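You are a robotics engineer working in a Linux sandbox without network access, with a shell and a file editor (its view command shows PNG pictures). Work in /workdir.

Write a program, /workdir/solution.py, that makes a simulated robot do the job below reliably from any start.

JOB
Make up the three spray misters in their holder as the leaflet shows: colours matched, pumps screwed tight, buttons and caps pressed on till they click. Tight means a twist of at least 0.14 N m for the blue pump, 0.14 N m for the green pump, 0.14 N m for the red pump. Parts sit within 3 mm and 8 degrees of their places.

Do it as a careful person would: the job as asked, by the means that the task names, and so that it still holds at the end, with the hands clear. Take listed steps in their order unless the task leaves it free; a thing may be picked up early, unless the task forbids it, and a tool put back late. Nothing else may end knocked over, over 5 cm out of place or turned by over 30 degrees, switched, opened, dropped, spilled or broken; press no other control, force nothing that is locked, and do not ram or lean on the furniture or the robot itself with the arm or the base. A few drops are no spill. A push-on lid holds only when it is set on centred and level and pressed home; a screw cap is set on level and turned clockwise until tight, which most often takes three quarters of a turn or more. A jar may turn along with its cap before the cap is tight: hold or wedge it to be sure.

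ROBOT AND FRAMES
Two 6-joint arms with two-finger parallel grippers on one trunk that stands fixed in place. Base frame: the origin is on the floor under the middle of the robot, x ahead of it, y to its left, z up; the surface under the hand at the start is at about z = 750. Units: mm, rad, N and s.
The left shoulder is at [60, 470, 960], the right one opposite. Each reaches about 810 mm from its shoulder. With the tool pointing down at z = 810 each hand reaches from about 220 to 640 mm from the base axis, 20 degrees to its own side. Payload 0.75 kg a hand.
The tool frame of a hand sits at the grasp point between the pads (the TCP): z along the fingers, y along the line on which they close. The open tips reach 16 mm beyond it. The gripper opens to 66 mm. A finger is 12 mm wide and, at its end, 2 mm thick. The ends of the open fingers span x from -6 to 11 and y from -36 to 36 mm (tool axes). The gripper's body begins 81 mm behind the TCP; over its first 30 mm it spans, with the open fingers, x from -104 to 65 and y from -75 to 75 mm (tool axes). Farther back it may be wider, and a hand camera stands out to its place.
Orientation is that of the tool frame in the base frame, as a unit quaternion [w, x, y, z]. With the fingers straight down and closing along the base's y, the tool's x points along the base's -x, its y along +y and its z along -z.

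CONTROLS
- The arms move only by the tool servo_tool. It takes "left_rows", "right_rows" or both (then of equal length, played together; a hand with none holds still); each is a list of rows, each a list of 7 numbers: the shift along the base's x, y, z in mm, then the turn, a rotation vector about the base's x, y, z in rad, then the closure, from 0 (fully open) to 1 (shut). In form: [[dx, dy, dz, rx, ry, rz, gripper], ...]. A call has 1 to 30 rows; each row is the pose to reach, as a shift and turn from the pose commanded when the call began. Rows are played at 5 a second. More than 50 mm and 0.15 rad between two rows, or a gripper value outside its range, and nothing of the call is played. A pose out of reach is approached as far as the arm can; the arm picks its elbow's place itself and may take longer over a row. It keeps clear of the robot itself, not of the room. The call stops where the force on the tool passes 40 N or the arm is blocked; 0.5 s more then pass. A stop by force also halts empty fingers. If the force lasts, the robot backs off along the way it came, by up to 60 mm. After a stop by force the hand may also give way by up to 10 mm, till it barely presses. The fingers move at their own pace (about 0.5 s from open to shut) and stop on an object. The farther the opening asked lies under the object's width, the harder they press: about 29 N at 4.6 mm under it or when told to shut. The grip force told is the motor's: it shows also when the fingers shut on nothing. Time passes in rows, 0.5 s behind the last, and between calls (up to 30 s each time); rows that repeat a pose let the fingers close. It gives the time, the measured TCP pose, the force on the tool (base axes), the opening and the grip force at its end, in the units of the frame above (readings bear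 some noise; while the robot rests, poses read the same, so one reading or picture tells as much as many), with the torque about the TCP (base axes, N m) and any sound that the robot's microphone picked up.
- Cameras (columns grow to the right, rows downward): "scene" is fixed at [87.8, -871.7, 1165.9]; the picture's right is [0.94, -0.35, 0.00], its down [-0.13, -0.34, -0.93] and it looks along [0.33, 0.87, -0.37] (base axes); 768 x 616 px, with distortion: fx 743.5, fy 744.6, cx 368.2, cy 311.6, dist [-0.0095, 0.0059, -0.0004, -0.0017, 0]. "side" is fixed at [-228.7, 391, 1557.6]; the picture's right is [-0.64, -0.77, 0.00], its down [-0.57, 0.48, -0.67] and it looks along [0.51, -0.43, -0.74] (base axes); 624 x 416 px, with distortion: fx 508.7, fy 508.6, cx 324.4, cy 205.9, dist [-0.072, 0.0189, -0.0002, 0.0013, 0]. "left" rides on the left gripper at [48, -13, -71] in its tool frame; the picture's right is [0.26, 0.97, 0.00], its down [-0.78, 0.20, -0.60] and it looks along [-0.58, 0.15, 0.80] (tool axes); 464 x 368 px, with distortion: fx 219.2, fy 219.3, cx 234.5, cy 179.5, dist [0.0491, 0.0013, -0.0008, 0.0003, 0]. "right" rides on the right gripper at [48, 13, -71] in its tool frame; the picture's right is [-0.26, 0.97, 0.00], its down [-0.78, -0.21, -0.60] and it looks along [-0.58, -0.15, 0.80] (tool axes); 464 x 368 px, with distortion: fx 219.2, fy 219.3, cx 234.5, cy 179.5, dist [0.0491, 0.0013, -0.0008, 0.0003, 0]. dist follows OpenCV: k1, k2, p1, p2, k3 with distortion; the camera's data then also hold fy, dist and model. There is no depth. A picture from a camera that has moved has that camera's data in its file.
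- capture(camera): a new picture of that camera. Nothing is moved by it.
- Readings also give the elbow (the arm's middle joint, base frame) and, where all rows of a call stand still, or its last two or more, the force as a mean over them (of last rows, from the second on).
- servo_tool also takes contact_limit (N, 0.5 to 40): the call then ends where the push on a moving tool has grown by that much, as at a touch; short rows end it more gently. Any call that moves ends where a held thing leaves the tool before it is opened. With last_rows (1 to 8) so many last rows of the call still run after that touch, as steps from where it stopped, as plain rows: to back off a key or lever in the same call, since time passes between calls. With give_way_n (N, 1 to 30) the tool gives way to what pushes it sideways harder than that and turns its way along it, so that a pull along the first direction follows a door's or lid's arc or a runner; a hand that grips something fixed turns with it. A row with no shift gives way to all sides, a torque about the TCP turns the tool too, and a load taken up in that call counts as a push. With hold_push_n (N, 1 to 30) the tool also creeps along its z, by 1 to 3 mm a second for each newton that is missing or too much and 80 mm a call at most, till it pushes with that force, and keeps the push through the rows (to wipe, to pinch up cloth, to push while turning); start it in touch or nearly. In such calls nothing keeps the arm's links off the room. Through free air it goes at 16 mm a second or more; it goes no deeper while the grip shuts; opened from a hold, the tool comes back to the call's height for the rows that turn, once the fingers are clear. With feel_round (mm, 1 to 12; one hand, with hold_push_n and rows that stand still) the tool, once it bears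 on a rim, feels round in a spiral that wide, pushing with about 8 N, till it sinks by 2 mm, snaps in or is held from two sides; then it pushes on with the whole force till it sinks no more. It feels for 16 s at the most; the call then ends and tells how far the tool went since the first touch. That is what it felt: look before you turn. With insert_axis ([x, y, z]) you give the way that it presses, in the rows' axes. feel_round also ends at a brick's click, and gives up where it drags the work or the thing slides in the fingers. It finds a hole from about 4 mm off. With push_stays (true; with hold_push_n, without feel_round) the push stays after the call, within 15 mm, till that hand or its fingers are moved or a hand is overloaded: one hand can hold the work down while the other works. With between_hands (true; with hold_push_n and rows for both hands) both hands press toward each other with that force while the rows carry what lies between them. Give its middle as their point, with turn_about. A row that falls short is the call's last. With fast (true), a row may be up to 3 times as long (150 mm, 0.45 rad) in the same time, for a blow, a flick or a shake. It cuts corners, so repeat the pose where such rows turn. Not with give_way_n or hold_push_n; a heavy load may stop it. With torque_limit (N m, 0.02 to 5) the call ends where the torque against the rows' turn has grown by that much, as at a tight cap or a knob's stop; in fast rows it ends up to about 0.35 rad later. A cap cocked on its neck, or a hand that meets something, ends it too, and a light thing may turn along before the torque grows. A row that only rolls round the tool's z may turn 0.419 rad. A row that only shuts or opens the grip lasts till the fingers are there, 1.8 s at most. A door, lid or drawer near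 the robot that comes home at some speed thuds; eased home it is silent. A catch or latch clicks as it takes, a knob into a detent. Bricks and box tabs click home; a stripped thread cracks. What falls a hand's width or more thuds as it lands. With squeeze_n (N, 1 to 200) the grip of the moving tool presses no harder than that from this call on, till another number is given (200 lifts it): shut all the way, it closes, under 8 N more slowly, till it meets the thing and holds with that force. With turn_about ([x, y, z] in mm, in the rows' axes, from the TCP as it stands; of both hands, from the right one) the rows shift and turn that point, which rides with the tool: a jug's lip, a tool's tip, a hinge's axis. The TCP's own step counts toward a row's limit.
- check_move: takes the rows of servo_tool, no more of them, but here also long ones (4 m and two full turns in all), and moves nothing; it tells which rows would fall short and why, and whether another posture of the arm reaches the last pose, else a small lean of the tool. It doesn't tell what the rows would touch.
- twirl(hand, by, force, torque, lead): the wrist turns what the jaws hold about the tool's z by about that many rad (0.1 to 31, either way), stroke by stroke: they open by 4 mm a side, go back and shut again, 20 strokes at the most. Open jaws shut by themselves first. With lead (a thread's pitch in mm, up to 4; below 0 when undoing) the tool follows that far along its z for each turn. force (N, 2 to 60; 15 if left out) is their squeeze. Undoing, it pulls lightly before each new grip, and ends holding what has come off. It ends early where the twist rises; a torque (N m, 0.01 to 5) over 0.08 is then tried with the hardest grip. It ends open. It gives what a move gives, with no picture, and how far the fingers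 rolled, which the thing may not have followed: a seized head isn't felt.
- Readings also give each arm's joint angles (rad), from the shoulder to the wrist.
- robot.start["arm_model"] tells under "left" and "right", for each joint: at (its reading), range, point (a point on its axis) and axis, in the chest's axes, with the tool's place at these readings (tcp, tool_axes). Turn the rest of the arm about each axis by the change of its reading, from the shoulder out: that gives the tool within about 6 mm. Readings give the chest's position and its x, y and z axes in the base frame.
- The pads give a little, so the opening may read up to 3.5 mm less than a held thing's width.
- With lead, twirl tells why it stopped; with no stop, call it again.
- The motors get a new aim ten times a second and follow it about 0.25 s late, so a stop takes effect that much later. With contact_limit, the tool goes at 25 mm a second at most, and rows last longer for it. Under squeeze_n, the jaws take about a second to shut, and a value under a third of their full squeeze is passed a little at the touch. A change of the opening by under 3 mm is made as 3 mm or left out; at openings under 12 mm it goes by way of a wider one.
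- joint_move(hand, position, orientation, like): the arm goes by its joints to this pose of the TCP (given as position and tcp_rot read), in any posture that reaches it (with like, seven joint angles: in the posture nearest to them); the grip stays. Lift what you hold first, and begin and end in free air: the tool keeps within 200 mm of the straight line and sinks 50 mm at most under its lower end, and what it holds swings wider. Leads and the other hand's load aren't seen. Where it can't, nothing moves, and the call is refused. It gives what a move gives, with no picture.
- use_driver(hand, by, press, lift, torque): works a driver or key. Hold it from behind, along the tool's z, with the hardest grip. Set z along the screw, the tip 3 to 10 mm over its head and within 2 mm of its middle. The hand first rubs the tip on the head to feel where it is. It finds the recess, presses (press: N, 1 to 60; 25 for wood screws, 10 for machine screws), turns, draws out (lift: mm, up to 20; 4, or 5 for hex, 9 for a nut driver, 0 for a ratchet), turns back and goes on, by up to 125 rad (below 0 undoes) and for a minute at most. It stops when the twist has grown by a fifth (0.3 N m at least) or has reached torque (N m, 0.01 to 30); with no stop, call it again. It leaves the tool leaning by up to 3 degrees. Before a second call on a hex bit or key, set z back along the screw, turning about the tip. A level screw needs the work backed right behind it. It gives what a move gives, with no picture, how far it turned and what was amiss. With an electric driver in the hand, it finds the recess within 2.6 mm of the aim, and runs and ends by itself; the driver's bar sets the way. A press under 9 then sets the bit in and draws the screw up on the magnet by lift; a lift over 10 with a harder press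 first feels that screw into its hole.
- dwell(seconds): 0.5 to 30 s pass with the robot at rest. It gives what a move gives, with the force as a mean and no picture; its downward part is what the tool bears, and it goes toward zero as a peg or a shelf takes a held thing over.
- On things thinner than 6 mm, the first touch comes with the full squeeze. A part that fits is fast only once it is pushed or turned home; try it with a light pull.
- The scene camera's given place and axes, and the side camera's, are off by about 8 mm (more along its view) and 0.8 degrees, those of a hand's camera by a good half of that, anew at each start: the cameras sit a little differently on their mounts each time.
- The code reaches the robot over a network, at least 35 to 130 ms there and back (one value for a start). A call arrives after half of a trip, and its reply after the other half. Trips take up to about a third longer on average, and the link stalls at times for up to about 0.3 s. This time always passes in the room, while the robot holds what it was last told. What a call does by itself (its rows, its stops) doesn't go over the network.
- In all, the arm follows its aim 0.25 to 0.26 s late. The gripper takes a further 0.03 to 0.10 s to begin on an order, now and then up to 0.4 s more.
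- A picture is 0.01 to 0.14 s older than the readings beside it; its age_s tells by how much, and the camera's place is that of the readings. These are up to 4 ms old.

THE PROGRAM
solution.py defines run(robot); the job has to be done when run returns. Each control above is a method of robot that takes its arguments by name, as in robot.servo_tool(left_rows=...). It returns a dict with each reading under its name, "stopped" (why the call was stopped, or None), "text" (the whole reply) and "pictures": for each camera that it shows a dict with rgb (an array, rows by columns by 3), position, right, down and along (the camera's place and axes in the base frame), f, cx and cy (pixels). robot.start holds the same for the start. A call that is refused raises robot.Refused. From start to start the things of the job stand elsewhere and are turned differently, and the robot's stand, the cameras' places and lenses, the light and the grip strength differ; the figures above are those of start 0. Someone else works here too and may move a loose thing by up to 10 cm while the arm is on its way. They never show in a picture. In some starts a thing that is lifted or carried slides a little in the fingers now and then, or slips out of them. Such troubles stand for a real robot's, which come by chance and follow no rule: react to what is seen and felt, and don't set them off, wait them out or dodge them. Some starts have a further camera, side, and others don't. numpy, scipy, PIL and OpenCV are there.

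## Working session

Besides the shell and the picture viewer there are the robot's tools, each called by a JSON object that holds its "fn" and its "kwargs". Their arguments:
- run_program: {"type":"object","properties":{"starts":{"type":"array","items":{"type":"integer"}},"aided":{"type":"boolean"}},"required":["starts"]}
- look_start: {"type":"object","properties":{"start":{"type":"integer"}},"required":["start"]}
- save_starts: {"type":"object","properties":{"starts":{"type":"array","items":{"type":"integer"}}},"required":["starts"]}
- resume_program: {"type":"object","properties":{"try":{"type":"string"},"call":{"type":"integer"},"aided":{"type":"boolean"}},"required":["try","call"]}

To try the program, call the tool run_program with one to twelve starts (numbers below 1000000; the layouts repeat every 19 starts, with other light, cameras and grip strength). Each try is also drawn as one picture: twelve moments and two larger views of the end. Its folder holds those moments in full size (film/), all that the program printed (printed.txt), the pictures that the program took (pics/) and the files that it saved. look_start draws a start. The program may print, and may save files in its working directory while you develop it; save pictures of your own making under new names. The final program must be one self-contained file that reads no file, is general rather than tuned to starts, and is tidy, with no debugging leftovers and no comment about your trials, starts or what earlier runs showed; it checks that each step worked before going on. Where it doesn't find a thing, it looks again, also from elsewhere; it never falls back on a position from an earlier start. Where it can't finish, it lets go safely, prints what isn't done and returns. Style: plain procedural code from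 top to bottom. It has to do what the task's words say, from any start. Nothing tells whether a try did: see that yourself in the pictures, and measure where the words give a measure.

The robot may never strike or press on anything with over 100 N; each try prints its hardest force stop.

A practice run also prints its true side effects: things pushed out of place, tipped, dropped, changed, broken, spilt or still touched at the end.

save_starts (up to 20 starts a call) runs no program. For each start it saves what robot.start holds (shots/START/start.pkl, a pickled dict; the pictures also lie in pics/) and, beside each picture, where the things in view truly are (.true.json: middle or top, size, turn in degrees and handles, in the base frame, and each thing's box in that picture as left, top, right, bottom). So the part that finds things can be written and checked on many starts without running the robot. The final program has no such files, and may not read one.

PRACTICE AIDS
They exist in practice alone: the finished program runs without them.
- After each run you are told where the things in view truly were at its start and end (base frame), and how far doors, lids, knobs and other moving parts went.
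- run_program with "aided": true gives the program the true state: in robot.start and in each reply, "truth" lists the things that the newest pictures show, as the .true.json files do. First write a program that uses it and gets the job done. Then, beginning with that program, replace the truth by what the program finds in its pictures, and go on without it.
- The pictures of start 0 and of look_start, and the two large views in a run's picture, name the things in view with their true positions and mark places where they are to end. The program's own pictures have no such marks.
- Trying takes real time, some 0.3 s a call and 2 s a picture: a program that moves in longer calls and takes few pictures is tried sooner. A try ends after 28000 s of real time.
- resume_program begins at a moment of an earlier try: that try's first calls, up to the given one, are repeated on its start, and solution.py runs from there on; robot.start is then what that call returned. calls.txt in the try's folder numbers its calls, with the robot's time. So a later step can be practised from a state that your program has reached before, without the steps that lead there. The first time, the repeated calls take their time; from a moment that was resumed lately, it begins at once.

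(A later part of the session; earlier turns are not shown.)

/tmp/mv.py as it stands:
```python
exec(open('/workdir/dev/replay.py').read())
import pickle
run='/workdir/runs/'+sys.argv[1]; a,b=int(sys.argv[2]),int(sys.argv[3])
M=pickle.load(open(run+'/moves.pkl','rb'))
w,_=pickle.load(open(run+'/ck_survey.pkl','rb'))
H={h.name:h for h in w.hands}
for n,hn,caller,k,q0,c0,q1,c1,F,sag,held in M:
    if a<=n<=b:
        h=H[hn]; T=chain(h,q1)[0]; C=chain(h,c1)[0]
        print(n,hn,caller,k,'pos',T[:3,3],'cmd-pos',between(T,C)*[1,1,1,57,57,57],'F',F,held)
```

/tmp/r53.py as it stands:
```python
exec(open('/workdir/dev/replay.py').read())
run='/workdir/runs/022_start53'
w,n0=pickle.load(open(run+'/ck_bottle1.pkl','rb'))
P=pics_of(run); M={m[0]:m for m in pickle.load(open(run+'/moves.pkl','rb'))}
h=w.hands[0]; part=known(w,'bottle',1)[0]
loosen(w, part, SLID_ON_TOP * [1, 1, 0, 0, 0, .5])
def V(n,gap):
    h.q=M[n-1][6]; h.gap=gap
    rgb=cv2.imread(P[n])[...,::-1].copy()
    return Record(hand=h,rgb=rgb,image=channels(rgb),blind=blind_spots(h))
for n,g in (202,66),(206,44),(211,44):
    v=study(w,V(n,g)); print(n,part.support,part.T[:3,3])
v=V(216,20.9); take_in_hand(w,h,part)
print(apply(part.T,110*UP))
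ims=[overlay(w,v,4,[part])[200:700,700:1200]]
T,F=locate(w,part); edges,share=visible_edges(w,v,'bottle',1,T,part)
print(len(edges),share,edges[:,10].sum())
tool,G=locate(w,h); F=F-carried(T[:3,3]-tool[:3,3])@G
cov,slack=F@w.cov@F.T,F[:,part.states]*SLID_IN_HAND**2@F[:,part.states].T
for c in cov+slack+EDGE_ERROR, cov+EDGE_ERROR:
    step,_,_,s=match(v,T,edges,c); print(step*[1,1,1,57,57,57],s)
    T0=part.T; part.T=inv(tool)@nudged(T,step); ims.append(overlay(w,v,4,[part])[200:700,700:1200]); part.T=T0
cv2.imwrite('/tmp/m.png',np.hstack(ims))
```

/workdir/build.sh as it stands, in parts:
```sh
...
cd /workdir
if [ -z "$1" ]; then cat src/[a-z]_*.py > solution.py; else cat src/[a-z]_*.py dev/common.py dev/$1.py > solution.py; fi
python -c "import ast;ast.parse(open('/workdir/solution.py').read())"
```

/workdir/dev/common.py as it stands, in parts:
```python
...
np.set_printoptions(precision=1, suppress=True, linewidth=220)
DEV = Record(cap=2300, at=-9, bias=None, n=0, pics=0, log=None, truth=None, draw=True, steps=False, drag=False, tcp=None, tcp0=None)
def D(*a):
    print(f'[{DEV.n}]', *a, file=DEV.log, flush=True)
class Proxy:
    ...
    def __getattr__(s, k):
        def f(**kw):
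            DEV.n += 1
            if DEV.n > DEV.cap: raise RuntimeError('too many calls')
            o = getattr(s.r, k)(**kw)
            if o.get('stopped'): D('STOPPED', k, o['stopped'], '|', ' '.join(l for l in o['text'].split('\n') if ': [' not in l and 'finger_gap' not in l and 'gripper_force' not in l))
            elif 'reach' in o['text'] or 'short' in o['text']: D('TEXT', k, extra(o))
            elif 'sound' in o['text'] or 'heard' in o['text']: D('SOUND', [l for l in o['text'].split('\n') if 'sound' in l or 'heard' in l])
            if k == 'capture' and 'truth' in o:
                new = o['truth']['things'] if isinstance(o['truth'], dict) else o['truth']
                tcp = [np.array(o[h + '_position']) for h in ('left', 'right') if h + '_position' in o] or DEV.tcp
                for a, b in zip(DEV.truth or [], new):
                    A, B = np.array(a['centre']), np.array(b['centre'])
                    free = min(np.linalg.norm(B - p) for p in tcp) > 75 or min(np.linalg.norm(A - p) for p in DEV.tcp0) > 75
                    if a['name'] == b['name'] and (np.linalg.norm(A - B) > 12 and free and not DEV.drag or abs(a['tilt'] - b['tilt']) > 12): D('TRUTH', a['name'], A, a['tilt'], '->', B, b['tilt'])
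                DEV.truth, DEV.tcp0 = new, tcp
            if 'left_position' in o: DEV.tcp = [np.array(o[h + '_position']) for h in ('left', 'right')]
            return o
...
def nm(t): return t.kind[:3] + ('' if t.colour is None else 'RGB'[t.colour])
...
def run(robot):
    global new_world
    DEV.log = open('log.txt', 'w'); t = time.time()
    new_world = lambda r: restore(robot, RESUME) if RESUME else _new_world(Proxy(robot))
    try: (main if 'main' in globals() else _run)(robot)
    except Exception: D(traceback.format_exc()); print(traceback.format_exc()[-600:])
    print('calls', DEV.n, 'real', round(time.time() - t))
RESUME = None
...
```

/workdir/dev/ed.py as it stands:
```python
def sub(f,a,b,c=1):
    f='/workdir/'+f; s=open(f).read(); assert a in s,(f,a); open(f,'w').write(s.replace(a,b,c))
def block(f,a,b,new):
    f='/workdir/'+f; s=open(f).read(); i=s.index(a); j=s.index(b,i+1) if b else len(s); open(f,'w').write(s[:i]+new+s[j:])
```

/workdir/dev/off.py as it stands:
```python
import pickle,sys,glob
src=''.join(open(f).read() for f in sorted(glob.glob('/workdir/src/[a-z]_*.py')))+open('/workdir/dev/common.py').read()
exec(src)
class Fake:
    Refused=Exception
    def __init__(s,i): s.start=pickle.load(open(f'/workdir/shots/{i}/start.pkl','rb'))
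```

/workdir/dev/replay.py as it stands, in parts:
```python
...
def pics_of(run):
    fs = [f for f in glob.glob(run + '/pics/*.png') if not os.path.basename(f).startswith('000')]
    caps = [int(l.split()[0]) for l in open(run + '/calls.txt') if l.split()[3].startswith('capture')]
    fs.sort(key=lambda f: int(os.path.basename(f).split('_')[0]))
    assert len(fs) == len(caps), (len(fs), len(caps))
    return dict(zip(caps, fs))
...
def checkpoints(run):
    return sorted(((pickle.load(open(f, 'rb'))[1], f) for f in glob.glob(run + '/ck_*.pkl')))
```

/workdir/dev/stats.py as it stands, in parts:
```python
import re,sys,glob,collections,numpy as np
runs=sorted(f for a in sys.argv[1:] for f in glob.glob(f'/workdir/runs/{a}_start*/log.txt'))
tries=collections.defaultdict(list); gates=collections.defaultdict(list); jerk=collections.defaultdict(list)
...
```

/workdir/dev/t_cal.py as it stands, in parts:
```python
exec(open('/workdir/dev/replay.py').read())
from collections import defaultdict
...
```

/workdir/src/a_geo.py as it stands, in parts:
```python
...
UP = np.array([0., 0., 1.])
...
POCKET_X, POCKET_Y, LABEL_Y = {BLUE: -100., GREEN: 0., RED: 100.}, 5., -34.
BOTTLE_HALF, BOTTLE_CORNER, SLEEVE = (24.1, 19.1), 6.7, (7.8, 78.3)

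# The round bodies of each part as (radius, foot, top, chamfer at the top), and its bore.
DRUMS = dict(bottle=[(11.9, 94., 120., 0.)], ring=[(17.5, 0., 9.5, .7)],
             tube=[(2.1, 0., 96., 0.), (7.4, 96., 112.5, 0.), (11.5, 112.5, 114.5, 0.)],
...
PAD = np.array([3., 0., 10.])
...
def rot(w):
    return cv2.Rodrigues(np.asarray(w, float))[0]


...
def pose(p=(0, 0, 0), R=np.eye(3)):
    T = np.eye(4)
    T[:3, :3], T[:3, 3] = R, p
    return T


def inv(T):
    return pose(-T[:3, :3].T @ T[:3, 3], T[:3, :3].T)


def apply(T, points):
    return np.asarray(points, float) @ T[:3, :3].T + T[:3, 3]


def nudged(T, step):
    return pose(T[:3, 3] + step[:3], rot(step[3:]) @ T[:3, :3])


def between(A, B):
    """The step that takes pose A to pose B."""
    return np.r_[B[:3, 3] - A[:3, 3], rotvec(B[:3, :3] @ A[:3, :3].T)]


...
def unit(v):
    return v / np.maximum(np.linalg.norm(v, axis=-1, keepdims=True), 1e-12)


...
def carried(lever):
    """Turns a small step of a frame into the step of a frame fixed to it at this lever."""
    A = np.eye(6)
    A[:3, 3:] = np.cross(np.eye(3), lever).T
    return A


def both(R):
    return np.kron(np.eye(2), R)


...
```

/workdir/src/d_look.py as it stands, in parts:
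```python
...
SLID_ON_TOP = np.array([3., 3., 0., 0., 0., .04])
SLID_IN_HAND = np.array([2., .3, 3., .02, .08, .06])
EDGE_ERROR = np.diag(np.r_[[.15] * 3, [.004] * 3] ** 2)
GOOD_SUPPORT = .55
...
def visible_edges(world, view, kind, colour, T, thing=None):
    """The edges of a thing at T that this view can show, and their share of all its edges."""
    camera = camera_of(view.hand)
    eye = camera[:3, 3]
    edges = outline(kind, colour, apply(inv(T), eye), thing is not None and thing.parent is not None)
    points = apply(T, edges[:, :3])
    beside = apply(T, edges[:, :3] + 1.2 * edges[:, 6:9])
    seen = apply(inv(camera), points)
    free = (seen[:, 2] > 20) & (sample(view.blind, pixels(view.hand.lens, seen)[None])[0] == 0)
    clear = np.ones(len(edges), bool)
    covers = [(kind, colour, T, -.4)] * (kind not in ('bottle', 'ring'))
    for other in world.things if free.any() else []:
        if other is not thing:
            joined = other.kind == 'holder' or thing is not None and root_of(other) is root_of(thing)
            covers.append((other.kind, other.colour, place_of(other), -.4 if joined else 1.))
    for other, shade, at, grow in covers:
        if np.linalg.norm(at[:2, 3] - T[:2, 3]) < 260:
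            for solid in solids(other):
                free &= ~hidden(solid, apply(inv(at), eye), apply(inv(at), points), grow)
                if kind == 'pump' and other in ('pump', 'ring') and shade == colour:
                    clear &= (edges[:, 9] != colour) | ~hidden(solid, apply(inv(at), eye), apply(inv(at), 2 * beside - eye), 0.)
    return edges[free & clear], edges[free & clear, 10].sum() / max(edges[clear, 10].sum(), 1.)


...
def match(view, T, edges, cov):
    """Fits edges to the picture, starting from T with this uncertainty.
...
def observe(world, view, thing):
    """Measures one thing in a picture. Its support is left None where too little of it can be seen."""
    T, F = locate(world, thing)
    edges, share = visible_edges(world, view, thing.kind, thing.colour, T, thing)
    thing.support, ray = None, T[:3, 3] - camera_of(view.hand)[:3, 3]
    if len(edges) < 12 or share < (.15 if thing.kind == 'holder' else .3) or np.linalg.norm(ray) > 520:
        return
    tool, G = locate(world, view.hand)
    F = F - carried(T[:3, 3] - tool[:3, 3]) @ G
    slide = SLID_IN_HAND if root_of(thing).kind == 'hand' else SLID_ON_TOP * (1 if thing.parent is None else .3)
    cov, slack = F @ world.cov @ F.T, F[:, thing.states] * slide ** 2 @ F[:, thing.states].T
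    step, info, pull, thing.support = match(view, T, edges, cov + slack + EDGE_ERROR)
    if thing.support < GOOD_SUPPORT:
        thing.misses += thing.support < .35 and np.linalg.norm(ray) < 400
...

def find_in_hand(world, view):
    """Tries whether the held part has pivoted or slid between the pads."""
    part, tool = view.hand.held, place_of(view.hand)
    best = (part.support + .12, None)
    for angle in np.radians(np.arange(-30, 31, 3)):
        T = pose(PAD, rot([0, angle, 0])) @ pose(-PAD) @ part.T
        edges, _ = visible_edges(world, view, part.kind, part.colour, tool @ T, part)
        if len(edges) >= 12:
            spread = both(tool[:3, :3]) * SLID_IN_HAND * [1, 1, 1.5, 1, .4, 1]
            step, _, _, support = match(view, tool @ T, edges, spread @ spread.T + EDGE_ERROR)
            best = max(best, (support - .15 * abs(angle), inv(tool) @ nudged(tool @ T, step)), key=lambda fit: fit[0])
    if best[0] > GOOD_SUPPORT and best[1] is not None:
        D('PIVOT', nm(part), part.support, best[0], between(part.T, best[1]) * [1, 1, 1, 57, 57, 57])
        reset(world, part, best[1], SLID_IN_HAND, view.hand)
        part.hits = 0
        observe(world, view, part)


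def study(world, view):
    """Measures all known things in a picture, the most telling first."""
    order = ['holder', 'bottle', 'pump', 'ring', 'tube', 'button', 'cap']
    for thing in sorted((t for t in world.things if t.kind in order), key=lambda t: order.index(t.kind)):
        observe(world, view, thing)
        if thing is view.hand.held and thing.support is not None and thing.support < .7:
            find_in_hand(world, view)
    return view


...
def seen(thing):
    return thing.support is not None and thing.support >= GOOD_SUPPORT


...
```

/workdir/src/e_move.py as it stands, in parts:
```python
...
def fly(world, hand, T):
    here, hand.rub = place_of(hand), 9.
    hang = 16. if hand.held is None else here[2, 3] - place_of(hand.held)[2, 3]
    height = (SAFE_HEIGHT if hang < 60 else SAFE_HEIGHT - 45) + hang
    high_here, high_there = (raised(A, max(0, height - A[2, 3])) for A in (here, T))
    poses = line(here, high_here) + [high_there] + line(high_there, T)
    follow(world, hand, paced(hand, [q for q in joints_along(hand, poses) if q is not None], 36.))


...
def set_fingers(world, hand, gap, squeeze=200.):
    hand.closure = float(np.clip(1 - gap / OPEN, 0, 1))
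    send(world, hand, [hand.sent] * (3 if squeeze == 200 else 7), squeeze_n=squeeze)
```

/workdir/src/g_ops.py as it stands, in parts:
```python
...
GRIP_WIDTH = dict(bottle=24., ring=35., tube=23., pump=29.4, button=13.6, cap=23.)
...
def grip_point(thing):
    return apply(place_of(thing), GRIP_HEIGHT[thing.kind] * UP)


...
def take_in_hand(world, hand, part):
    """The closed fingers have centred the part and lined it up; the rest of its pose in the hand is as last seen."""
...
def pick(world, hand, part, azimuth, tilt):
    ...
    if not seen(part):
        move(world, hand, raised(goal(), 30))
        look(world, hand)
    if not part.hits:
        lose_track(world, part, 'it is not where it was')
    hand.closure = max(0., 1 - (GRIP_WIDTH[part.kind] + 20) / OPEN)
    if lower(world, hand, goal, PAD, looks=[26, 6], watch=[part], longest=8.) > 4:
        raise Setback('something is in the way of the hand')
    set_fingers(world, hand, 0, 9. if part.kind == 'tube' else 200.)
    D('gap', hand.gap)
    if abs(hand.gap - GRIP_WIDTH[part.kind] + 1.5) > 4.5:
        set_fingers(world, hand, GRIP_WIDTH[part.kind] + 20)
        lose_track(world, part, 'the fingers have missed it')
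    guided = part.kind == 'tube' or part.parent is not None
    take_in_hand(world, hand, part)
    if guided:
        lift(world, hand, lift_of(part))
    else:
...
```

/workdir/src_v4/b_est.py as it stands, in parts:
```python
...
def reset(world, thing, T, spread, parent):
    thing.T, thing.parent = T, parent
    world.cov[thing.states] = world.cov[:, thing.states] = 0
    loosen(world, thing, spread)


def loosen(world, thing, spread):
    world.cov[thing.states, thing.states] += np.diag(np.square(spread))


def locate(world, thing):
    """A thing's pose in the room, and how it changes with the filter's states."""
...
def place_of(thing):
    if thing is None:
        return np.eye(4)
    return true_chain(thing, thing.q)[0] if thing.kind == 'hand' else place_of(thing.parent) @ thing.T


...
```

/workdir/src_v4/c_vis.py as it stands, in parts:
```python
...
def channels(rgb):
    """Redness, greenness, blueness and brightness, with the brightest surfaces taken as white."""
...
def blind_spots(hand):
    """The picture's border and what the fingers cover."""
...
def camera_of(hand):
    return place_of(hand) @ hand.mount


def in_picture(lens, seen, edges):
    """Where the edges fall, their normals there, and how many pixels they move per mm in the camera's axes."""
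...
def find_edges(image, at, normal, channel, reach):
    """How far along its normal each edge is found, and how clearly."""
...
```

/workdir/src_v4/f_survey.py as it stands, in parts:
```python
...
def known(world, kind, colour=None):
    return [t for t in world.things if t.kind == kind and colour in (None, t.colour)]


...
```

View /tmp/m.png

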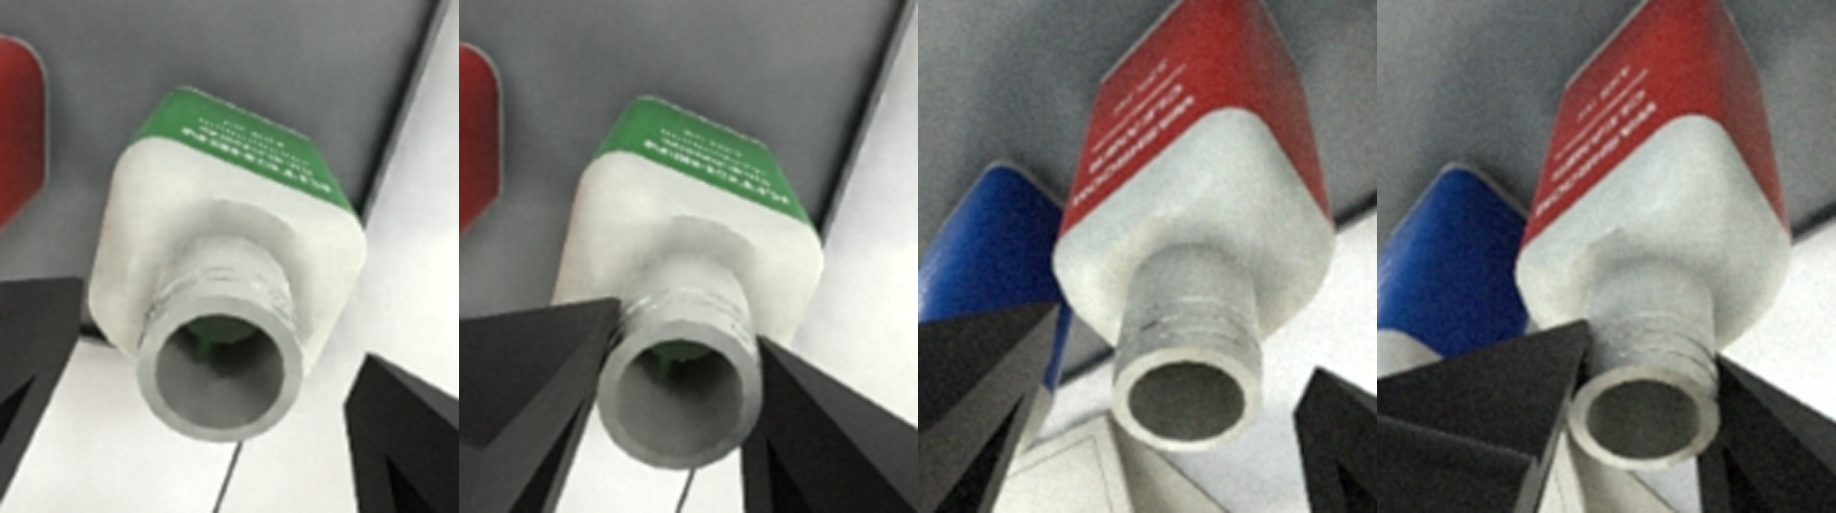

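```bash
cd /workdir; cat > dev/t_squash.py <<'E'
exec(open('/workdir/dev/replay.py').read())
kind=sys.argv[1]
SY=np.array([1.0,.98,.96,.94,.92,.90,.88]); SX=np.array([1.,1.02,1.04,1.06])
tot=[]
for run in sorted(glob.glob('/workdir/runs/022_*')):
    P=pics_of(run); M={m[0]:m for m in pickle.load(open(run+'/moves.pkl','rb'))}
    L=open(run+'/log.txt').read().split('\n')
    for n0,f in checkpoints(run):
        if kind not in os.path.basename(f): continue
        w,_=pickle.load(open(f,'rb'))
        g=next(((int(l[1:l.index(']')]),float(l.split()[2])) for l in L if l.split()[1:2]==['gap'] and int(l[1:l.index(']')])>n0),None)
        if g is None or g[0]>n0+22 or g[0]+3 not in M and g[0]+2 not in M: continue
        h=[x for x in w.hands if x.name==M[g[0]][1]][0]
        def V(n,gap):
            h.q=M[max(k for k in M if k<n and M[k][1]==h.name)][6]; h.gap=gap
            rgb=cv2.imread(P[n])[...,::-1].copy()
            return Record(hand=h,rgb=rgb,image=channels(rgb),blind=blind_spots(h))
        h.q=M[g[0]][6]
        c=[t for t in known(w,kind) if t.parent is None]
        if not c: continue
        part=min(c,key=lambda t:np.linalg.norm(grip_point(t)-place_of(h)[:3,3]))
        loosen(w,part,SLID_ON_TOP)
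        for n in sorted(P):
            if n0<n<g[0] and h.name in P[n]: study(w,V(n,GRIP_WIDTH[kind]+20))
        if not seen(part): continue
        n=min(k for k in P if k>g[0]); h.q=M[g[0]][6]; take_in_hand(w,h,part); v=V(n,g[1])
        T,F=locate(w,part); edges,share=visible_edges(w,v,kind,part.colour,T,part)
        tool,G=locate(w,h); F=F-carried(T[:3,3]-tool[:3,3])@G
        cov=F@w.cov@F.T+F[:,part.states]*SLID_IN_HAND**2@F[:,part.states].T+EDGE_ERROR
        y=part.T[:3,:3].T@[0,1,0]; x=np.cross(y,UP)
        R=np.zeros((len(SY),len(SX))); S=R.copy()
        for i,sy in enumerate(SY):
            for j,sx in enumerate(SX):
                A=np.eye(3)+(sy-1)*np.outer(y,y)+(sx-1)*np.outer(x,x); e=edges.copy(); e[:,:3]=e[:,:3]@A; e[:,3:6]=unit(e[:,3:6]@A)
                step,_,_,S[i,j]=match(v,T,e,cov)
                at,normal,_=in_picture(h.lens,inv(camera_of(h))@nudged(T,step),e); miss,clear=find_edges(v.image,at,normal,e[:,9],2)
                R[i,j]=np.average(np.where(clear>.25,np.minimum(miss**2,1),1),weights=e[:,10])
        i,j=np.unravel_index(R.argmin(),R.shape); tot.append(R)
        print(run[-7:],os.path.basename(f)[3:-4],'gap',g[1],'best',SY[i],SX[j],'res %.2f -> %.2f'%(R[0,0],R[i,j]),'support %.2f -> %.2f'%(S[0,0],S[i,j]))
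np.set_printoptions(precision=3); print(np.mean(tot,0))
E
OMP_NUM_THREADS=1 python dev/t_squash.py bottle > /tmp/sb.txt 2>&1 & OMP_NUM_THREADS=1 python dev/t_squash.py cap > /tmp/sc.txt 2>&1; wait; cat /tmp/sb.txt; tail -22 /tmp/sc.txt
```

```text
start39 bottle2 gap 21.1 best 0.92 1.04 res 0.41 -> 0.16 support 0.67 -> 0.92
start39 bottle1 gap 21.1 best 0.9 1.0 res 0.94 -> 0.89 support 0.08 -> 0.11
start39 bottle0 gap 20.6 best 0.92 1.04 res 0.40 -> 0.15 support 0.69 -> 0.93
start41 bottle2 gap 20.9 best 0.94 1.02 res 0.44 -> 0.23 support 0.65 -> 0.86
start41 bottle1 gap 20.5 best 0.94 1.06 res 0.43 -> 0.20 support 0.65 -> 0.91
start41 bottle0 gap 20.7 best 0.92 1.02 res 0.36 -> 0.14 support 0.69 -> 0.92
start42 bottle2 gap 20.9 best 0.92 1.02 res 0.28 -> 0.15 support 0.86 -> 0.92
start42 bottle1 gap 20.6 best 0.96 1.04 res 0.47 -> 0.28 support 0.57 -> 0.81
start42 bottle0 gap 21.2 best 0.92 1.02 res 0.35 -> 0.15 support 0.73 -> 0.92
start43 bottle0 gap 21.0 best 0.92 1.04 res 0.37 -> 0.16 support 0.72 -> 0.91
start43 bottle1 gap 20.6 best 0.94 1.04 res 0.55 -> 0.19 support 0.52 -> 0.89
start44 bottle0 gap 20.6 best 0.92 1.0 res 0.36 -> 0.20 support 0.71 -> 0.86
start44 bottle1 gap 20.8 best 0.94 1.02 res 0.49 -> 0.21 support 0.62 -> 0.88
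start44 bottle2 gap 20.8 best 0.9 1.02 res 0.42 -> 0.16 support 0.69 -> 0.90
start47 bottle0 gap 20.4 best 0.94 1.02 res 0.51 -> 0.12 support 0.55 -> 0.95
start47 bottle1 gap 21.0 best 0.92 1.0 res 0.41 -> 0.16 support 0.69 -> 0.89
start47 bottle2 gap 21.0 best 0.9 1.0 res 0.37 -> 0.16 support 0.72 -> 0.91
start49 bottle1 gap 20.8 best 0.94 1.02 res 0.56 -> 0.21 support 0.55 -> 0.88
start49 bottle2 gap 20.5 best 0.96 1.02 res 0.33 -> 0.17 support 0.82 -> 0.90
start50 bottle2 gap 20.9 best 0.9 1.0 res 0.44 -> 0.18 support 0.66 -> 0.87
start50 bottle1 gap 20.9 best 0.94 1.0 res 0.44 -> 0.17 support 0.66 -> 0.89
start50 bottle0 gap 20.5 best 0.9 1.02 res 0.37 -> 0.17 support 0.69 -> 0.90
start53 bottle2 gap 20.7 best 0.94 1.04 res 0.46 -> 0.16 support 0.64 -> 0.92
start53 bottle1 gap 20.9 best 0.92 1.0 res 0.62 -> 0.14 support 0.50 -> 0.95
start54 bottle0 gap 20.7 best 0.92 1.02 res 0.33 -> 0.11 support 0.79 -> 0.94
start54 bottle1 gap 20.4 best 0.92 1.0 res 0.33 -> 0.16 support 0.70 -> 0.90
start54 bottle2 gap 20.7 best 0.94 1.02 res 0.39 -> 0.27 support 0.72 -> 0.76
start55 bottle0 gap 20.3 best 0.92 1.0 res 0.34 -> 0.16 support 0.71 -> 0.89
start55 bottle1 gap 21.0 best 0.94 1.02 res 0.45 -> 0.14 support 0.66 -> 0.92
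start55 bottle2 gap 21.0 best 0.92 1.0 res 0.33 -> 0.15 support 0.71 -> 0.91
start65 bottle0 gap 20.9 best 0.92 1.06 res 0.36 -> 0.16 support 0.74 -> 0.93
start65 bottle1 gap 20.7 best 0.92 1.04 res 0.36 -> 0.18 support 0.71 -> 0.92
start65 bottle2 gap 20.7 best 0.92 1.04 res 0.40 -> 0.16 support 0.66 -> 0.91
[[0.426 0.402 0.423 0.464]
 [0.403 0.386 0.397 0.435]
 [0.348 0.314 0.306 0.363]
 [0.238 0.221 0.226 0.276]
 [0.217 0.225 0.245 0.286]
 [0.274 0.302 0.324 0.338]
 [0.349 0.367 0.375 0.403]]
start43 cap0 gap 22.1 best 1.0 1.0 res 0.05 -> 0.05 support 1.00 -> 1.00
start44 cap2 gap 22.4 best 1.0 1.0 res 0.07 -> 0.07 support 1.00 -> 1.00
start44 cap1 gap 21.8 best 1.0 1.0 res 0.07 -> 0.07 support 1.00 -> 1.00
start47 cap2 gap 22.5 best 1.0 1.0 res 0.09 -> 0.09 support 1.00 -> 1.00
start47 cap1 gap 22.1 best 1.0 1.0 res 0.09 -> 0.09 support 1.00 -> 1.00
start50 cap0 gap 22.0 best 1.0 1.0 res 0.09 -> 0.09 support 0.97 -> 0.97
start50 cap1 gap 22.0 best 1.0 1.0 res 0.11 -> 0.11 support 0.97 -> 0.97
start54 cap2 gap 22.1 best 1.0 1.0 res 0.05 -> 0.05 support 1.00 -> 1.00
start54 cap1 gap 22.4 best 1.0 1.0 res 0.05 -> 0.05 support 1.00 -> 1.00
start54 cap0 gap 22.1 best 1.0 1.0 res 0.10 -> 0.10 support 1.00 -> 1.00
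start55 cap2 gap 22.4 best 1.0 1.0 res 0.09 -> 0.09 support 0.97 -> 0.97
start55 cap1 gap 22.2 best 1.0 1.0 res 0.07 -> 0.07 support 1.00 -> 1.00
start65 cap2 gap 21.9 best 1.0 1.0 res 0.03 -> 0.03 support 1.00 -> 1.00
start65 cap1 gap 22.3 best 1.0 1.0 res 0.03 -> 0.03 support 1.00 -> 1.00
start65 cap0 gap 21.9 best 1.0 1.0 res 0.02 -> 0.02 support 1.00 -> 1.00
[[0.076 0.108 0.158 0.228]
 [0.135 0.193 0.249 0.314]
 [0.229 0.268 0.321 0.387]
 [0.276 0.325 0.368 0.418]
 [0.338 0.362 0.399 0.435]
 [0.356 0.376 0.414 0.461]
 [0.397 0.423 0.461 0.503]]
```

```bash
cd /workdir; cat dev/ed.py; grep -hE "SETBACK|TEXT|TRUTH.*-> .* [1-9][0-9]$" runs/022_start{39,42,43,44,50,54,55,65}/log.txt | cut -c1-330; echo; grep -l "left the fingers" runs/*/log.txt; echo; grep -c PIVOT runs/022*/log.txt | tr '\n' ' '; grep -h PIVOT runs/022*/log.txt | grep -v bot | cut -c1-150; python dev/stats.py runs/022_* 2>&1 | tail -30
```

```text
def sub(f,a,b,c=1):
    f='/workdir/'+f; s=open(f).read(); assert a in s,(f,a); open(f,'w').write(s.replace(a,b,c))
def block(f,a,b,new):
    f='/workdir/'+f; s=open(f).read(); i=s.index(a); j=s.index(b,i+1) if b else len(s); open(f,'w').write(s[:i]+new+s[j:])
[307] SETBACK blue ring it has been moved
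[321] SETBACK green ring it has been moved
[812] TEXT servo_tool t: 974.0 right hand out of reach, approached as far as the arm can: row 1 (row 1: the arm can't take that pose from this posture; short by 0.0 mm and 0.052 rad)
[813] SETBACK green pump the arm has fallen short
[273] SETBACK red ring it has been moved

runs/015_start13/log.txt

runs/022_start39/log.txt:1 runs/022_start41/log.txt:2 runs/022_start42/log.txt:1 runs/022_start43/log.txt:0 runs/022_start44/log.txt:1 runs/022_start47/log.txt:2 runs/022_start49/log.txt:4 runs/022_start50/log.txt:0 runs/022_start53/log.txt:4 runs/022_start54/log.txt:1 runs/022_start55/log.txt:2 runs/022_start65/log.txt:1 [1276] PIVOT cap 0.6630824372759857 0.8187319619081125 [-1.   0.  -3.4 -0.7 -6.2 -0.5]
[1227] PIVOT cap 0.6942148760330579 0.853174603174603 [ 0.2  0.1 -1.1  0.9 -0.1 -0.1]
[1358] PIVOT but 0.5714285714285714 0.921792036732051 [ 3.6  0.1 -3.6  0.2  6.5 -0.1]
[1312] PIVOT cap 0.5955882352941175 0.7347930771895549 [ 0.9  0.1 -1.2  0.5  0.9  0. ]
```

```bash
cd /workdir; cat dev/stats.py | head -40; python dev/stats.py 022; awk -F'[][]' '$2>=795 && $2<=830' runs/022_start42/log.txt | cut -c1-200; python /tmp/mv.py 022_start42 808 816;  grep -nE -B6 -A12 "left the fingers" runs/015_start13/log.txt | cut -c1-200 | head -40
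```

```text
import re,sys,glob,collections,numpy as np
runs=sorted(f for a in sys.argv[1:] for f in glob.glob(f'/workdir/runs/{a}_start*/log.txt'))
tries=collections.defaultdict(list); gates=collections.defaultdict(list); jerk=collections.defaultdict(list)
num=lambda s:[float(x) for x in re.findall(r'-?\d+\.?\d*',s)]
for f in runs:
    cur=None; s=f.split('start')[1].split('/')[0]
    for l in open(f):
        w=l.split()
        if len(w)<2: continue
        if w[1]=='plan':
            cur=dict(kind=w[2][:3],tilt=num(l.split('[')[-1])[-1],n=0,s=s,at=w[0],g=[],hand=w[4]); tries[cur['kind']].append(cur); placing=False
        elif cur and w[1]=='gap': placing=True
        elif cur and w[1]=='LOWERED': cur['n']+=1
        elif cur and w[1]=='SEATED': cur['seat']=(w[3],w[4]); cur=None
        elif cur and w[1]=='GATE':
            m=num(l.split('miss')[1]); cur['g'].append(m)
        elif cur and w[1]=='step' and placing:
            d,wn=num(l.split('drop')[1])[:2]
            if d<3.1 and num(l.split('F')[1])[2]<6: jerk[cur['tilt']].append(wn-d)
for k,v in tries.items():
    print(k,len(v),'first-try',sum(t['n']==1 for t in v),'others',[(t['s'],t['at'],t['tilt'],t['n']) for t in v if t['n']!=1])
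    g=np.array([t['g'][0][:2] for t in v if t['g']]); b=np.array([t['g'][0][3:6] for t in v if t['g'] and len(t['g'][0])>=6])
    print('    gate miss rms',np.sqrt((g**2).mean(0)).round(2),'max',np.abs(g).max(0), 'bias',b.mean(0).round(2) if len(b) else '',b.std(0).round(2) if len(b) else '')
for t,j in sorted(jerk.items()): j=np.array(j); print('tilt',t,len(j),'jerk sd',j.std().round(2),'>2.5:',(np.abs(j)>2.5).mean().round(3))
bot 51 first-try 42 others [('42', '[175]', 0.0, 2), ('47', '[262]', 16.0, 8), ('47', '[438]', 16.0, 8), ('47', '[669]', 16.0, 8), ('47', '[898]', 16.0, 8), ('49', '[69]', 16.0, 8), ('49', '[354]', 16.0, 5), ('53', '[200]', 0.0, 8), ('55', '[333]', 0.0, 6)]
    gate miss rms [0.7  0.78] max [1.5 2.9] bias  
rin 47 first-try 39 others [('39', '[301]', 0.0, 0), ('39', '[454]', 0.0, 2), ('41', '[565]', 0.0, 2), ('42', '[314]', 16.0, 0), ('43', '[266]', 8.0, 0), ('50', '[338]', 0.0, 2), ('50', '[509]', 0.0, 2), ('54', '[303]', 0.0, 2)]
    gate miss rms [0.71 0.65] max [2.  2.1] bias [-0.1   0.06 -0.33] [0.5  0.59 0.6 ]
tub 33 first-try 33 others []
    gate miss rms [0.63 0.96] max [1.7 3.4] bias [1.23 0.03 0.2 ] [0.7  0.58 0.93]
pum 33 first-try 27 others [('41', '[1026]', 0.0, 2), ('47', '[1735]', 0.0, 2), ('50', '[990]', 0.0, 2), ('54', '[772]', 0.0, 2), ('65', '[879]', 8.0, 4), ('65', '[1060]', 0.0, 2)]
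    gate miss rms [0.63 0.39] max [1.7 0.9] bias [ 0.46 -0.   -0.4 ] [0.67 0.47 0.58]
but 47 first-try 28 others [('41', '[1377]', 0.0, 0), ('41', '[1393]', 0.0, 0), ('41', '[1433]', 0.0, 0), ('41', '[1489]', 0.0, 0), ('41', '[1531]', 0.0, 0), ('47', '[1879]', 16.0, 2), ('49', '[1259]', 0.0, 0), ('49', '[1278]', 0.0, 0), ('49', '[1323]', 0.0, 0), ('49', '[1333]', 0.0, 0), ('49', '[1399]', 0.0, 0), ('49', '[1419]', 0.0, 0), ('49', '[1437]', 0.0, 0), ('49', '[1455]', 0.0, 0), ('49', '[1471]', 0.0, 0), ('49', '[1493]', 0.0, 0), ('49', '[1501]', 0.0, 0), ('54', '[1082]', 0.0, 2), ('55', '[1215]', 0.0, 2)]
    gate miss rms [0.61 0.74] max [1.7 2.3] bias [-0.34 -0.01 -0.42] [0.62 0.85 0.84]
cap 27 first-try 25 others [('47', '[2015]', 16.0, 4), ('47', '[2117]', 0.0, 2)]
    gate miss rms [0.51 0.76] max [1.2 2.9] bias [ 0.17  0.07 -1.12] [0.59 0.64 0.52]
tilt 0.0 2261 jerk sd 1.56 >2.5: 0.061
tilt 8.0 350 jerk sd 2.03 >2.5: 0.143
tilt 16.0 762 jerk sd 2.4 >2.5: 0.303
[795]    step [ -0.   -0.5 -16.1] drop 4.8 went 4.9 behind 0.0 F [1.2 0.2 2.5]
[796]    step [  0.   -0.5 -11.2] drop 3.4 went 2.8 behind 0.1 F [0.5 0.3 1.3]
[797]    step [-0.7 -0.4 -8.4] drop 2.5 went 3.1 behind 0.0 F [-0.4  0.7  2.1]
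[798] look r [361.5 -79.3 894.4] pumG:0.79 botG:0.96 rinG:0.62 hol:0.90 tub:0.99 
[799]    step [-0.1 -0.1 -5.4] drop 1.8 went 2.0 behind 0.0 F [-0.3  0.2  2.7]
[800]    step [ 0.1 -0.1 -3.4] drop 1.8 went 2.1 behind 0.0 F [-0.5  0.1  2.9]
[801]    step [ 0.3 -0.  -1.3] drop 1.3 went 2.5 behind 0.0 F [ 0.1 -0.6  2. ]
[803] STOPPED servo_tool stopped in row 13 (right hand): the torque grew by the amount asked; the commanded pose is now the measured one | t: 962.8 stopped in row 13 (right hand): the torque grew by t
[811] TWISTS [ 6. 23. 23. 28. 22. 24. 35.]
[812] TEXT servo_tool t: 974.0 right hand out of reach, approached as far as the arm can: row 1 (row 1: the arm can't take that pose from this posture; short by 0.0 mm and 0.052 rad)
[813] SETBACK green pump the arm has fallen short
[815] SEATED pumG 0.1 1.3 ([353.0, -81.0, 887.0], 23.0, 0, [868.0, 905.0])
[817] look r [362.7 -81.1 913.8] pumG:0.85 botG:0.93 rinG:0.52 hol:0.90 
[817] SCREW right 0.0 0.8461538461538461 [ -0.1  -0.  106.7] ([353.0, -81.0, 886.0], -47.0, 0, [868.0, 905.0]) [364.8 -75.9 149. ]
[818]    step [  0.6   2.2 -24.9] drop 6.0 went 6.4 behind 0.0 F [-0.5  0.7  2. ]
[819]    step [  0.5  -0.4 -18.5] drop 5.6 went 5.8 behind 0.0 F [-0.3  1.2  2.5]
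[820] look r [361.7 -80.1 901.8] pumG:0.79 botG:0.96 rinG:0.52 hol:0.90 tub:0.99 
[821]    step [  0.4   0.5 -12.9] drop 3.9 went 4.4 behind 0.0 F [ 0.1 -0.4  2.5]
[822]    step [ 0.2  0.7 -8.6] drop 2.6 went 2.4 behind 0.0 F [ 0.1 -0.8  2.8]
[823]    step [ 0.1  0.7 -6.2] drop 1.9 went 1.9 behind 0.0 F [0.1 0.4 2.2]
[824] look r [361.  -79.9 893.1] pumG:0.72 botG:0.96 rinG:0.53 hol:0.90 tub:0.99 
[825]    step [ 0.6 -0.1 -4.3] drop 1.8 went 3.0 behind 0.0 F [ 0.1 -0.5  2.7]
[826]    step [ 0.4 -0.1 -1.3] drop 1.3 went 1.3 behind 0.0 F [-0.2  0.1  0.9]
[828] STOPPED servo_tool stopped in row 3 (right hand): the torque grew by the amount asked; the commanded pose is now the measured one | t: 992.3 stopped in row 3 (right hand): the torque grew by the
808 right roll 3 pos [352.4 -80.9 889.6] cmd-pos [ 0.1 -1.5 -4.1 -0.4  0.  -2.2] F [ 1.4 -0.5  6.7] None
809 right roll 3 pos [352.5 -80.9 889.5] cmd-pos [ 0.  -1.5 -4.  -0.4  0.  -2.1] F [3.9 3.  8. ] None
810 right roll 3 pos [352.1 -81.1 889.6] cmd-pos [ 0.4 -1.4 -4.2 -0.2  0.2 -2.4] F [-0.9 -0.7  3.1] None
811 right roll 3 pos [352.1 -81.  889.6] cmd-pos [ 0.4 -1.5 -4.2 -0.2  0.3 -3. ] F [0.5 0.2 6.4] None
813 right set_fingers 3 pos [351.4 -81.5 886.8] cmd-pos [ 0.5  0.5  2.8  0.3 -0.2  0.1] F [1.2 0.5 1.5] None
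814 right set_fingers 3 pos [351.1 -81.5 886.3] cmd-pos [ 0.8  0.5  3.3  0.3 -0.3  0.1] F [0.4 0.5 1.8] None
815 right follow 8 pos [351.1 -86.2 922.7] cmd-pos [ 2.3  3.4 21.   2.2 -1.8  0.2] F [ 0.6  0.3 -3. ] None
816 right follow 18 pos [353.8 -84.6 917.2] cmd-pos [ 0.7  0.5  0.9  0.5 -0.2  0.2] F [0.5 0.5 2.4] None
363-[945]    step [ 0.  -0.7  4.7] drop 1.8 went 0.0 behind 30.8 F [ 0.9 -0.8 24.7]
364-[946]    step [ 0.1 -0.9  4.7] drop 1.8 went 0.1 behind 32.3 F [ 1.3  0.5 26.3]
365-[947]    step [-0.  -1.2  4.8] drop 1.8 went 0.1 behind 33.6 F [ 1.4  1.5 26.9]
366-[948]    step [-0.  -1.1  4.9] drop 1.8 went 0.2 behind 35.0 F [ 1.3  0.1 27.5]
367-[949]    step [ 0.  -1.1  5.1] drop 1.8 went 0.1 behind 36.4 F [ 1.6 -0.4 27.1]
368-[950] STOPPED servo_tool stopped in row 2 (right hand): the force on the tool passed its limit at 40 N (the readings are from after the stop); the commanded pose is now the measured one | t: 1493.
369:[950] SETBACK blue button it has left the fingers
370-[955] look l [272.4 192.3 971.8] hol:0.74 pumB:0.84 botB:0.90 rinB:0.65 
371-[955] plan but 2 right [48.7 30. ]
372-[958] look r [ 420.4 -231.3  829.5] but:0.91 cap:0.69 
373-[963] look r [ 421.  -226.8  796.8] but:0.74 cap:0.80 cap:0.56 but:0.58 
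374-[967] look r [ 417.7 -231.1  780.3] but:0.53 cap:0.76 but:0.76 cap:0.43 
375-[970] gap 12.8
376-[971] look r [ 419.4 -229.2  776.4] but:0.94 cap:0.71 cap:0.58 but:0.74 gap 12.8 held p=[2.4 0.3 9.1] ax=[-25.  -0.]
377-[973] look r [ 421.  -227.8  808.8] but:0.76 cap:0.57 but:0.91 gap 12.8 held p=[2.5 0.3 8.9] ax=[-25.   -0.2]
378-[975] look r [290.3 159.1 942.1] but:0.89 pumB:0.91 rinB:0.95 gap 12.8 held p=[2.8 0.4 8.4] ax=[-25.    0.1]
379-[977] look r [289.8 156.4 937.9] but:0.88 pumB:0.86 rinB:0.77 gap 12.8 held p=[2.8 0.4 8.3] ax=[-25.    0.2]
380-[981] look r [287.6 154.9 931.4] but:0.82 pumB:0.97 rinB:0.80 gap 12.8 held p=[2.8 0.5 8.4] ax=[-25.1   0.2]
381-[985] look r [287.7 155.1 927.6] but:1.00 pumB:0.93 botB:0.97 rinB:0.75 gap 12.8 held p=[2.8 0.4 8.4] ax=[-25.   0.]
```

```bash
cd /workdir; cp -r src src_v5; cat > /tmp/e.py <<'E'
exec(open('/workdir/dev/ed.py').read())
sub('src/a_geo.py',"""BOTTLE_HALF, BOTTLE_CORNER, SLEEVE = (24.1, 19.1), 6.7, (7.8, 78.3)
""","""BOTTLE_HALF, BOTTLE_CORNER, SLEEVE = (24.1, 19.1), 6.7, (7.8, 78.3)
# A bottle gives in the grip: by these shares it shrinks between the fingers and swells across them.
SQUASH, BULGE = .07, .02
""")
sub('src/d_look.py',"""    points = apply(T, edges[:, :3])
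    beside =""","""    if kind == 'bottle' and thing is not None and thing is view.hand.held:
        closing = thing.T[1, :3]
        shape = np.diag([1 + BULGE, 1 + BULGE, 1]) - (SQUASH + BULGE) * np.outer(closing, closing)
        edges[:, :3], edges[:, 3:6] = edges[:, :3] @ shape, unit(edges[:, 3:6] @ shape)
    points = apply(T, edges[:, :3])
    beside =""")
sub('src/d_look.py',"share < (.15 if thing.kind == 'holder' else .3)","share < (.07 if thing.kind == 'holder' else .3)")
block('src/d_look.py','def find_in_hand','def study','''def find_in_hand(world, view):
    """Tries whether the held part has pivoted or slid between the pads. A pose counts by the edges met, less half of those missed."""
    part, tool = view.hand.held, place_of(view.hand)
    spread = both(tool[:3, :3]) * SLID_IN_HAND * [1, 1, 1.5, 1, .4, 1]
    whole = visible_edges(world, view, part.kind, part.colour, tool @ part.T, part)[0][:, 10].sum()
    best, found = 1.5 * part.support - .5 + .18, None
    for angle in np.radians(np.arange(-30, 31, 3)):
        T = tool @ pose(PAD, rot([0, angle, 0])) @ pose(-PAD) @ part.T
        edges, _ = visible_edges(world, view, part.kind, part.colour, T, part)
        if len(edges) >= 12:
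            step, _, _, support = match(view, T, edges, spread @ spread.T + EDGE_ERROR)
            score = (1.5 * support - .5) * min(1, edges[:, 10].sum() / whole) - .2 * abs(angle)
            if score > best and support > GOOD_SUPPORT + .1:
                best, found = score, inv(tool) @ nudged(T, step)
    if found is not None:
        D('PIVOT', nm(part), part.support, best, between(part.T, found) * [1, 1, 1, 57, 57, 57])
        reset(world, part, found, SLID_IN_HAND, view.hand)
        part.hits = 0
        observe(world, view, part)


''')
sub('src/e_move.py',"hang = 16. if hand.held is None else here[2, 3] - place_of(hand.held)[2, 3]","hang = 16. if hand.held is None else np.linalg.norm(hand.held.T[:3, 3])")
sub('src/g_ops.py',"""    set_fingers(world, hand, 0, 9. if part.kind == 'tube' else 200.)
""","""    # Fingers that meet a light part at full pace can shoot it away, so they first shut gently.
    for squeeze in 7., 9. if part.kind == 'tube' else 200.:
        set_fingers(world, hand, 0, squeeze)
""")
# record replies for exact offline replays
sub('dev/common.py',"""            if o.get('stopped'): D(""","""            DEV.replies.append((DEV.n, k, {a: b for a, b in o.items() if a != 'pictures'}))
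            if o.get('stopped'): D(""")
sub('dev/common.py',"tcp=None, tcp0=None)","tcp=None, tcp0=None, replies=[])")
sub('dev/common.py',"""    print('calls', DEV.n,""","""    pickle.dump(DEV.replies, open('replies.pkl', 'wb')); pickle.dump(DEV.moves, open('moves.pkl', 'wb'))
    print('calls', DEV.n,""")
E
python /tmp/e.py; cat dev/full.py; ./build.sh full; OMP_NUM_THREADS=1 python /tmp/r53.py
```

```text
202 0.9186351706036747 [464.7 474.3 754.3]
206 0.9396325459317586 [464.7 474.2 754.3]
211 0.9186351706036747 [464.8 474.3 754.5]
[2.3 0.  9.6]
75 0.9107611548556432 69.4
[ 0.5  0.5 -1.3  0.3  0.   0.4] 0.9510086455331411
[ 0.5  0.4 -0.9  0.3 -0.   0.3] 0.9510086455331411
```

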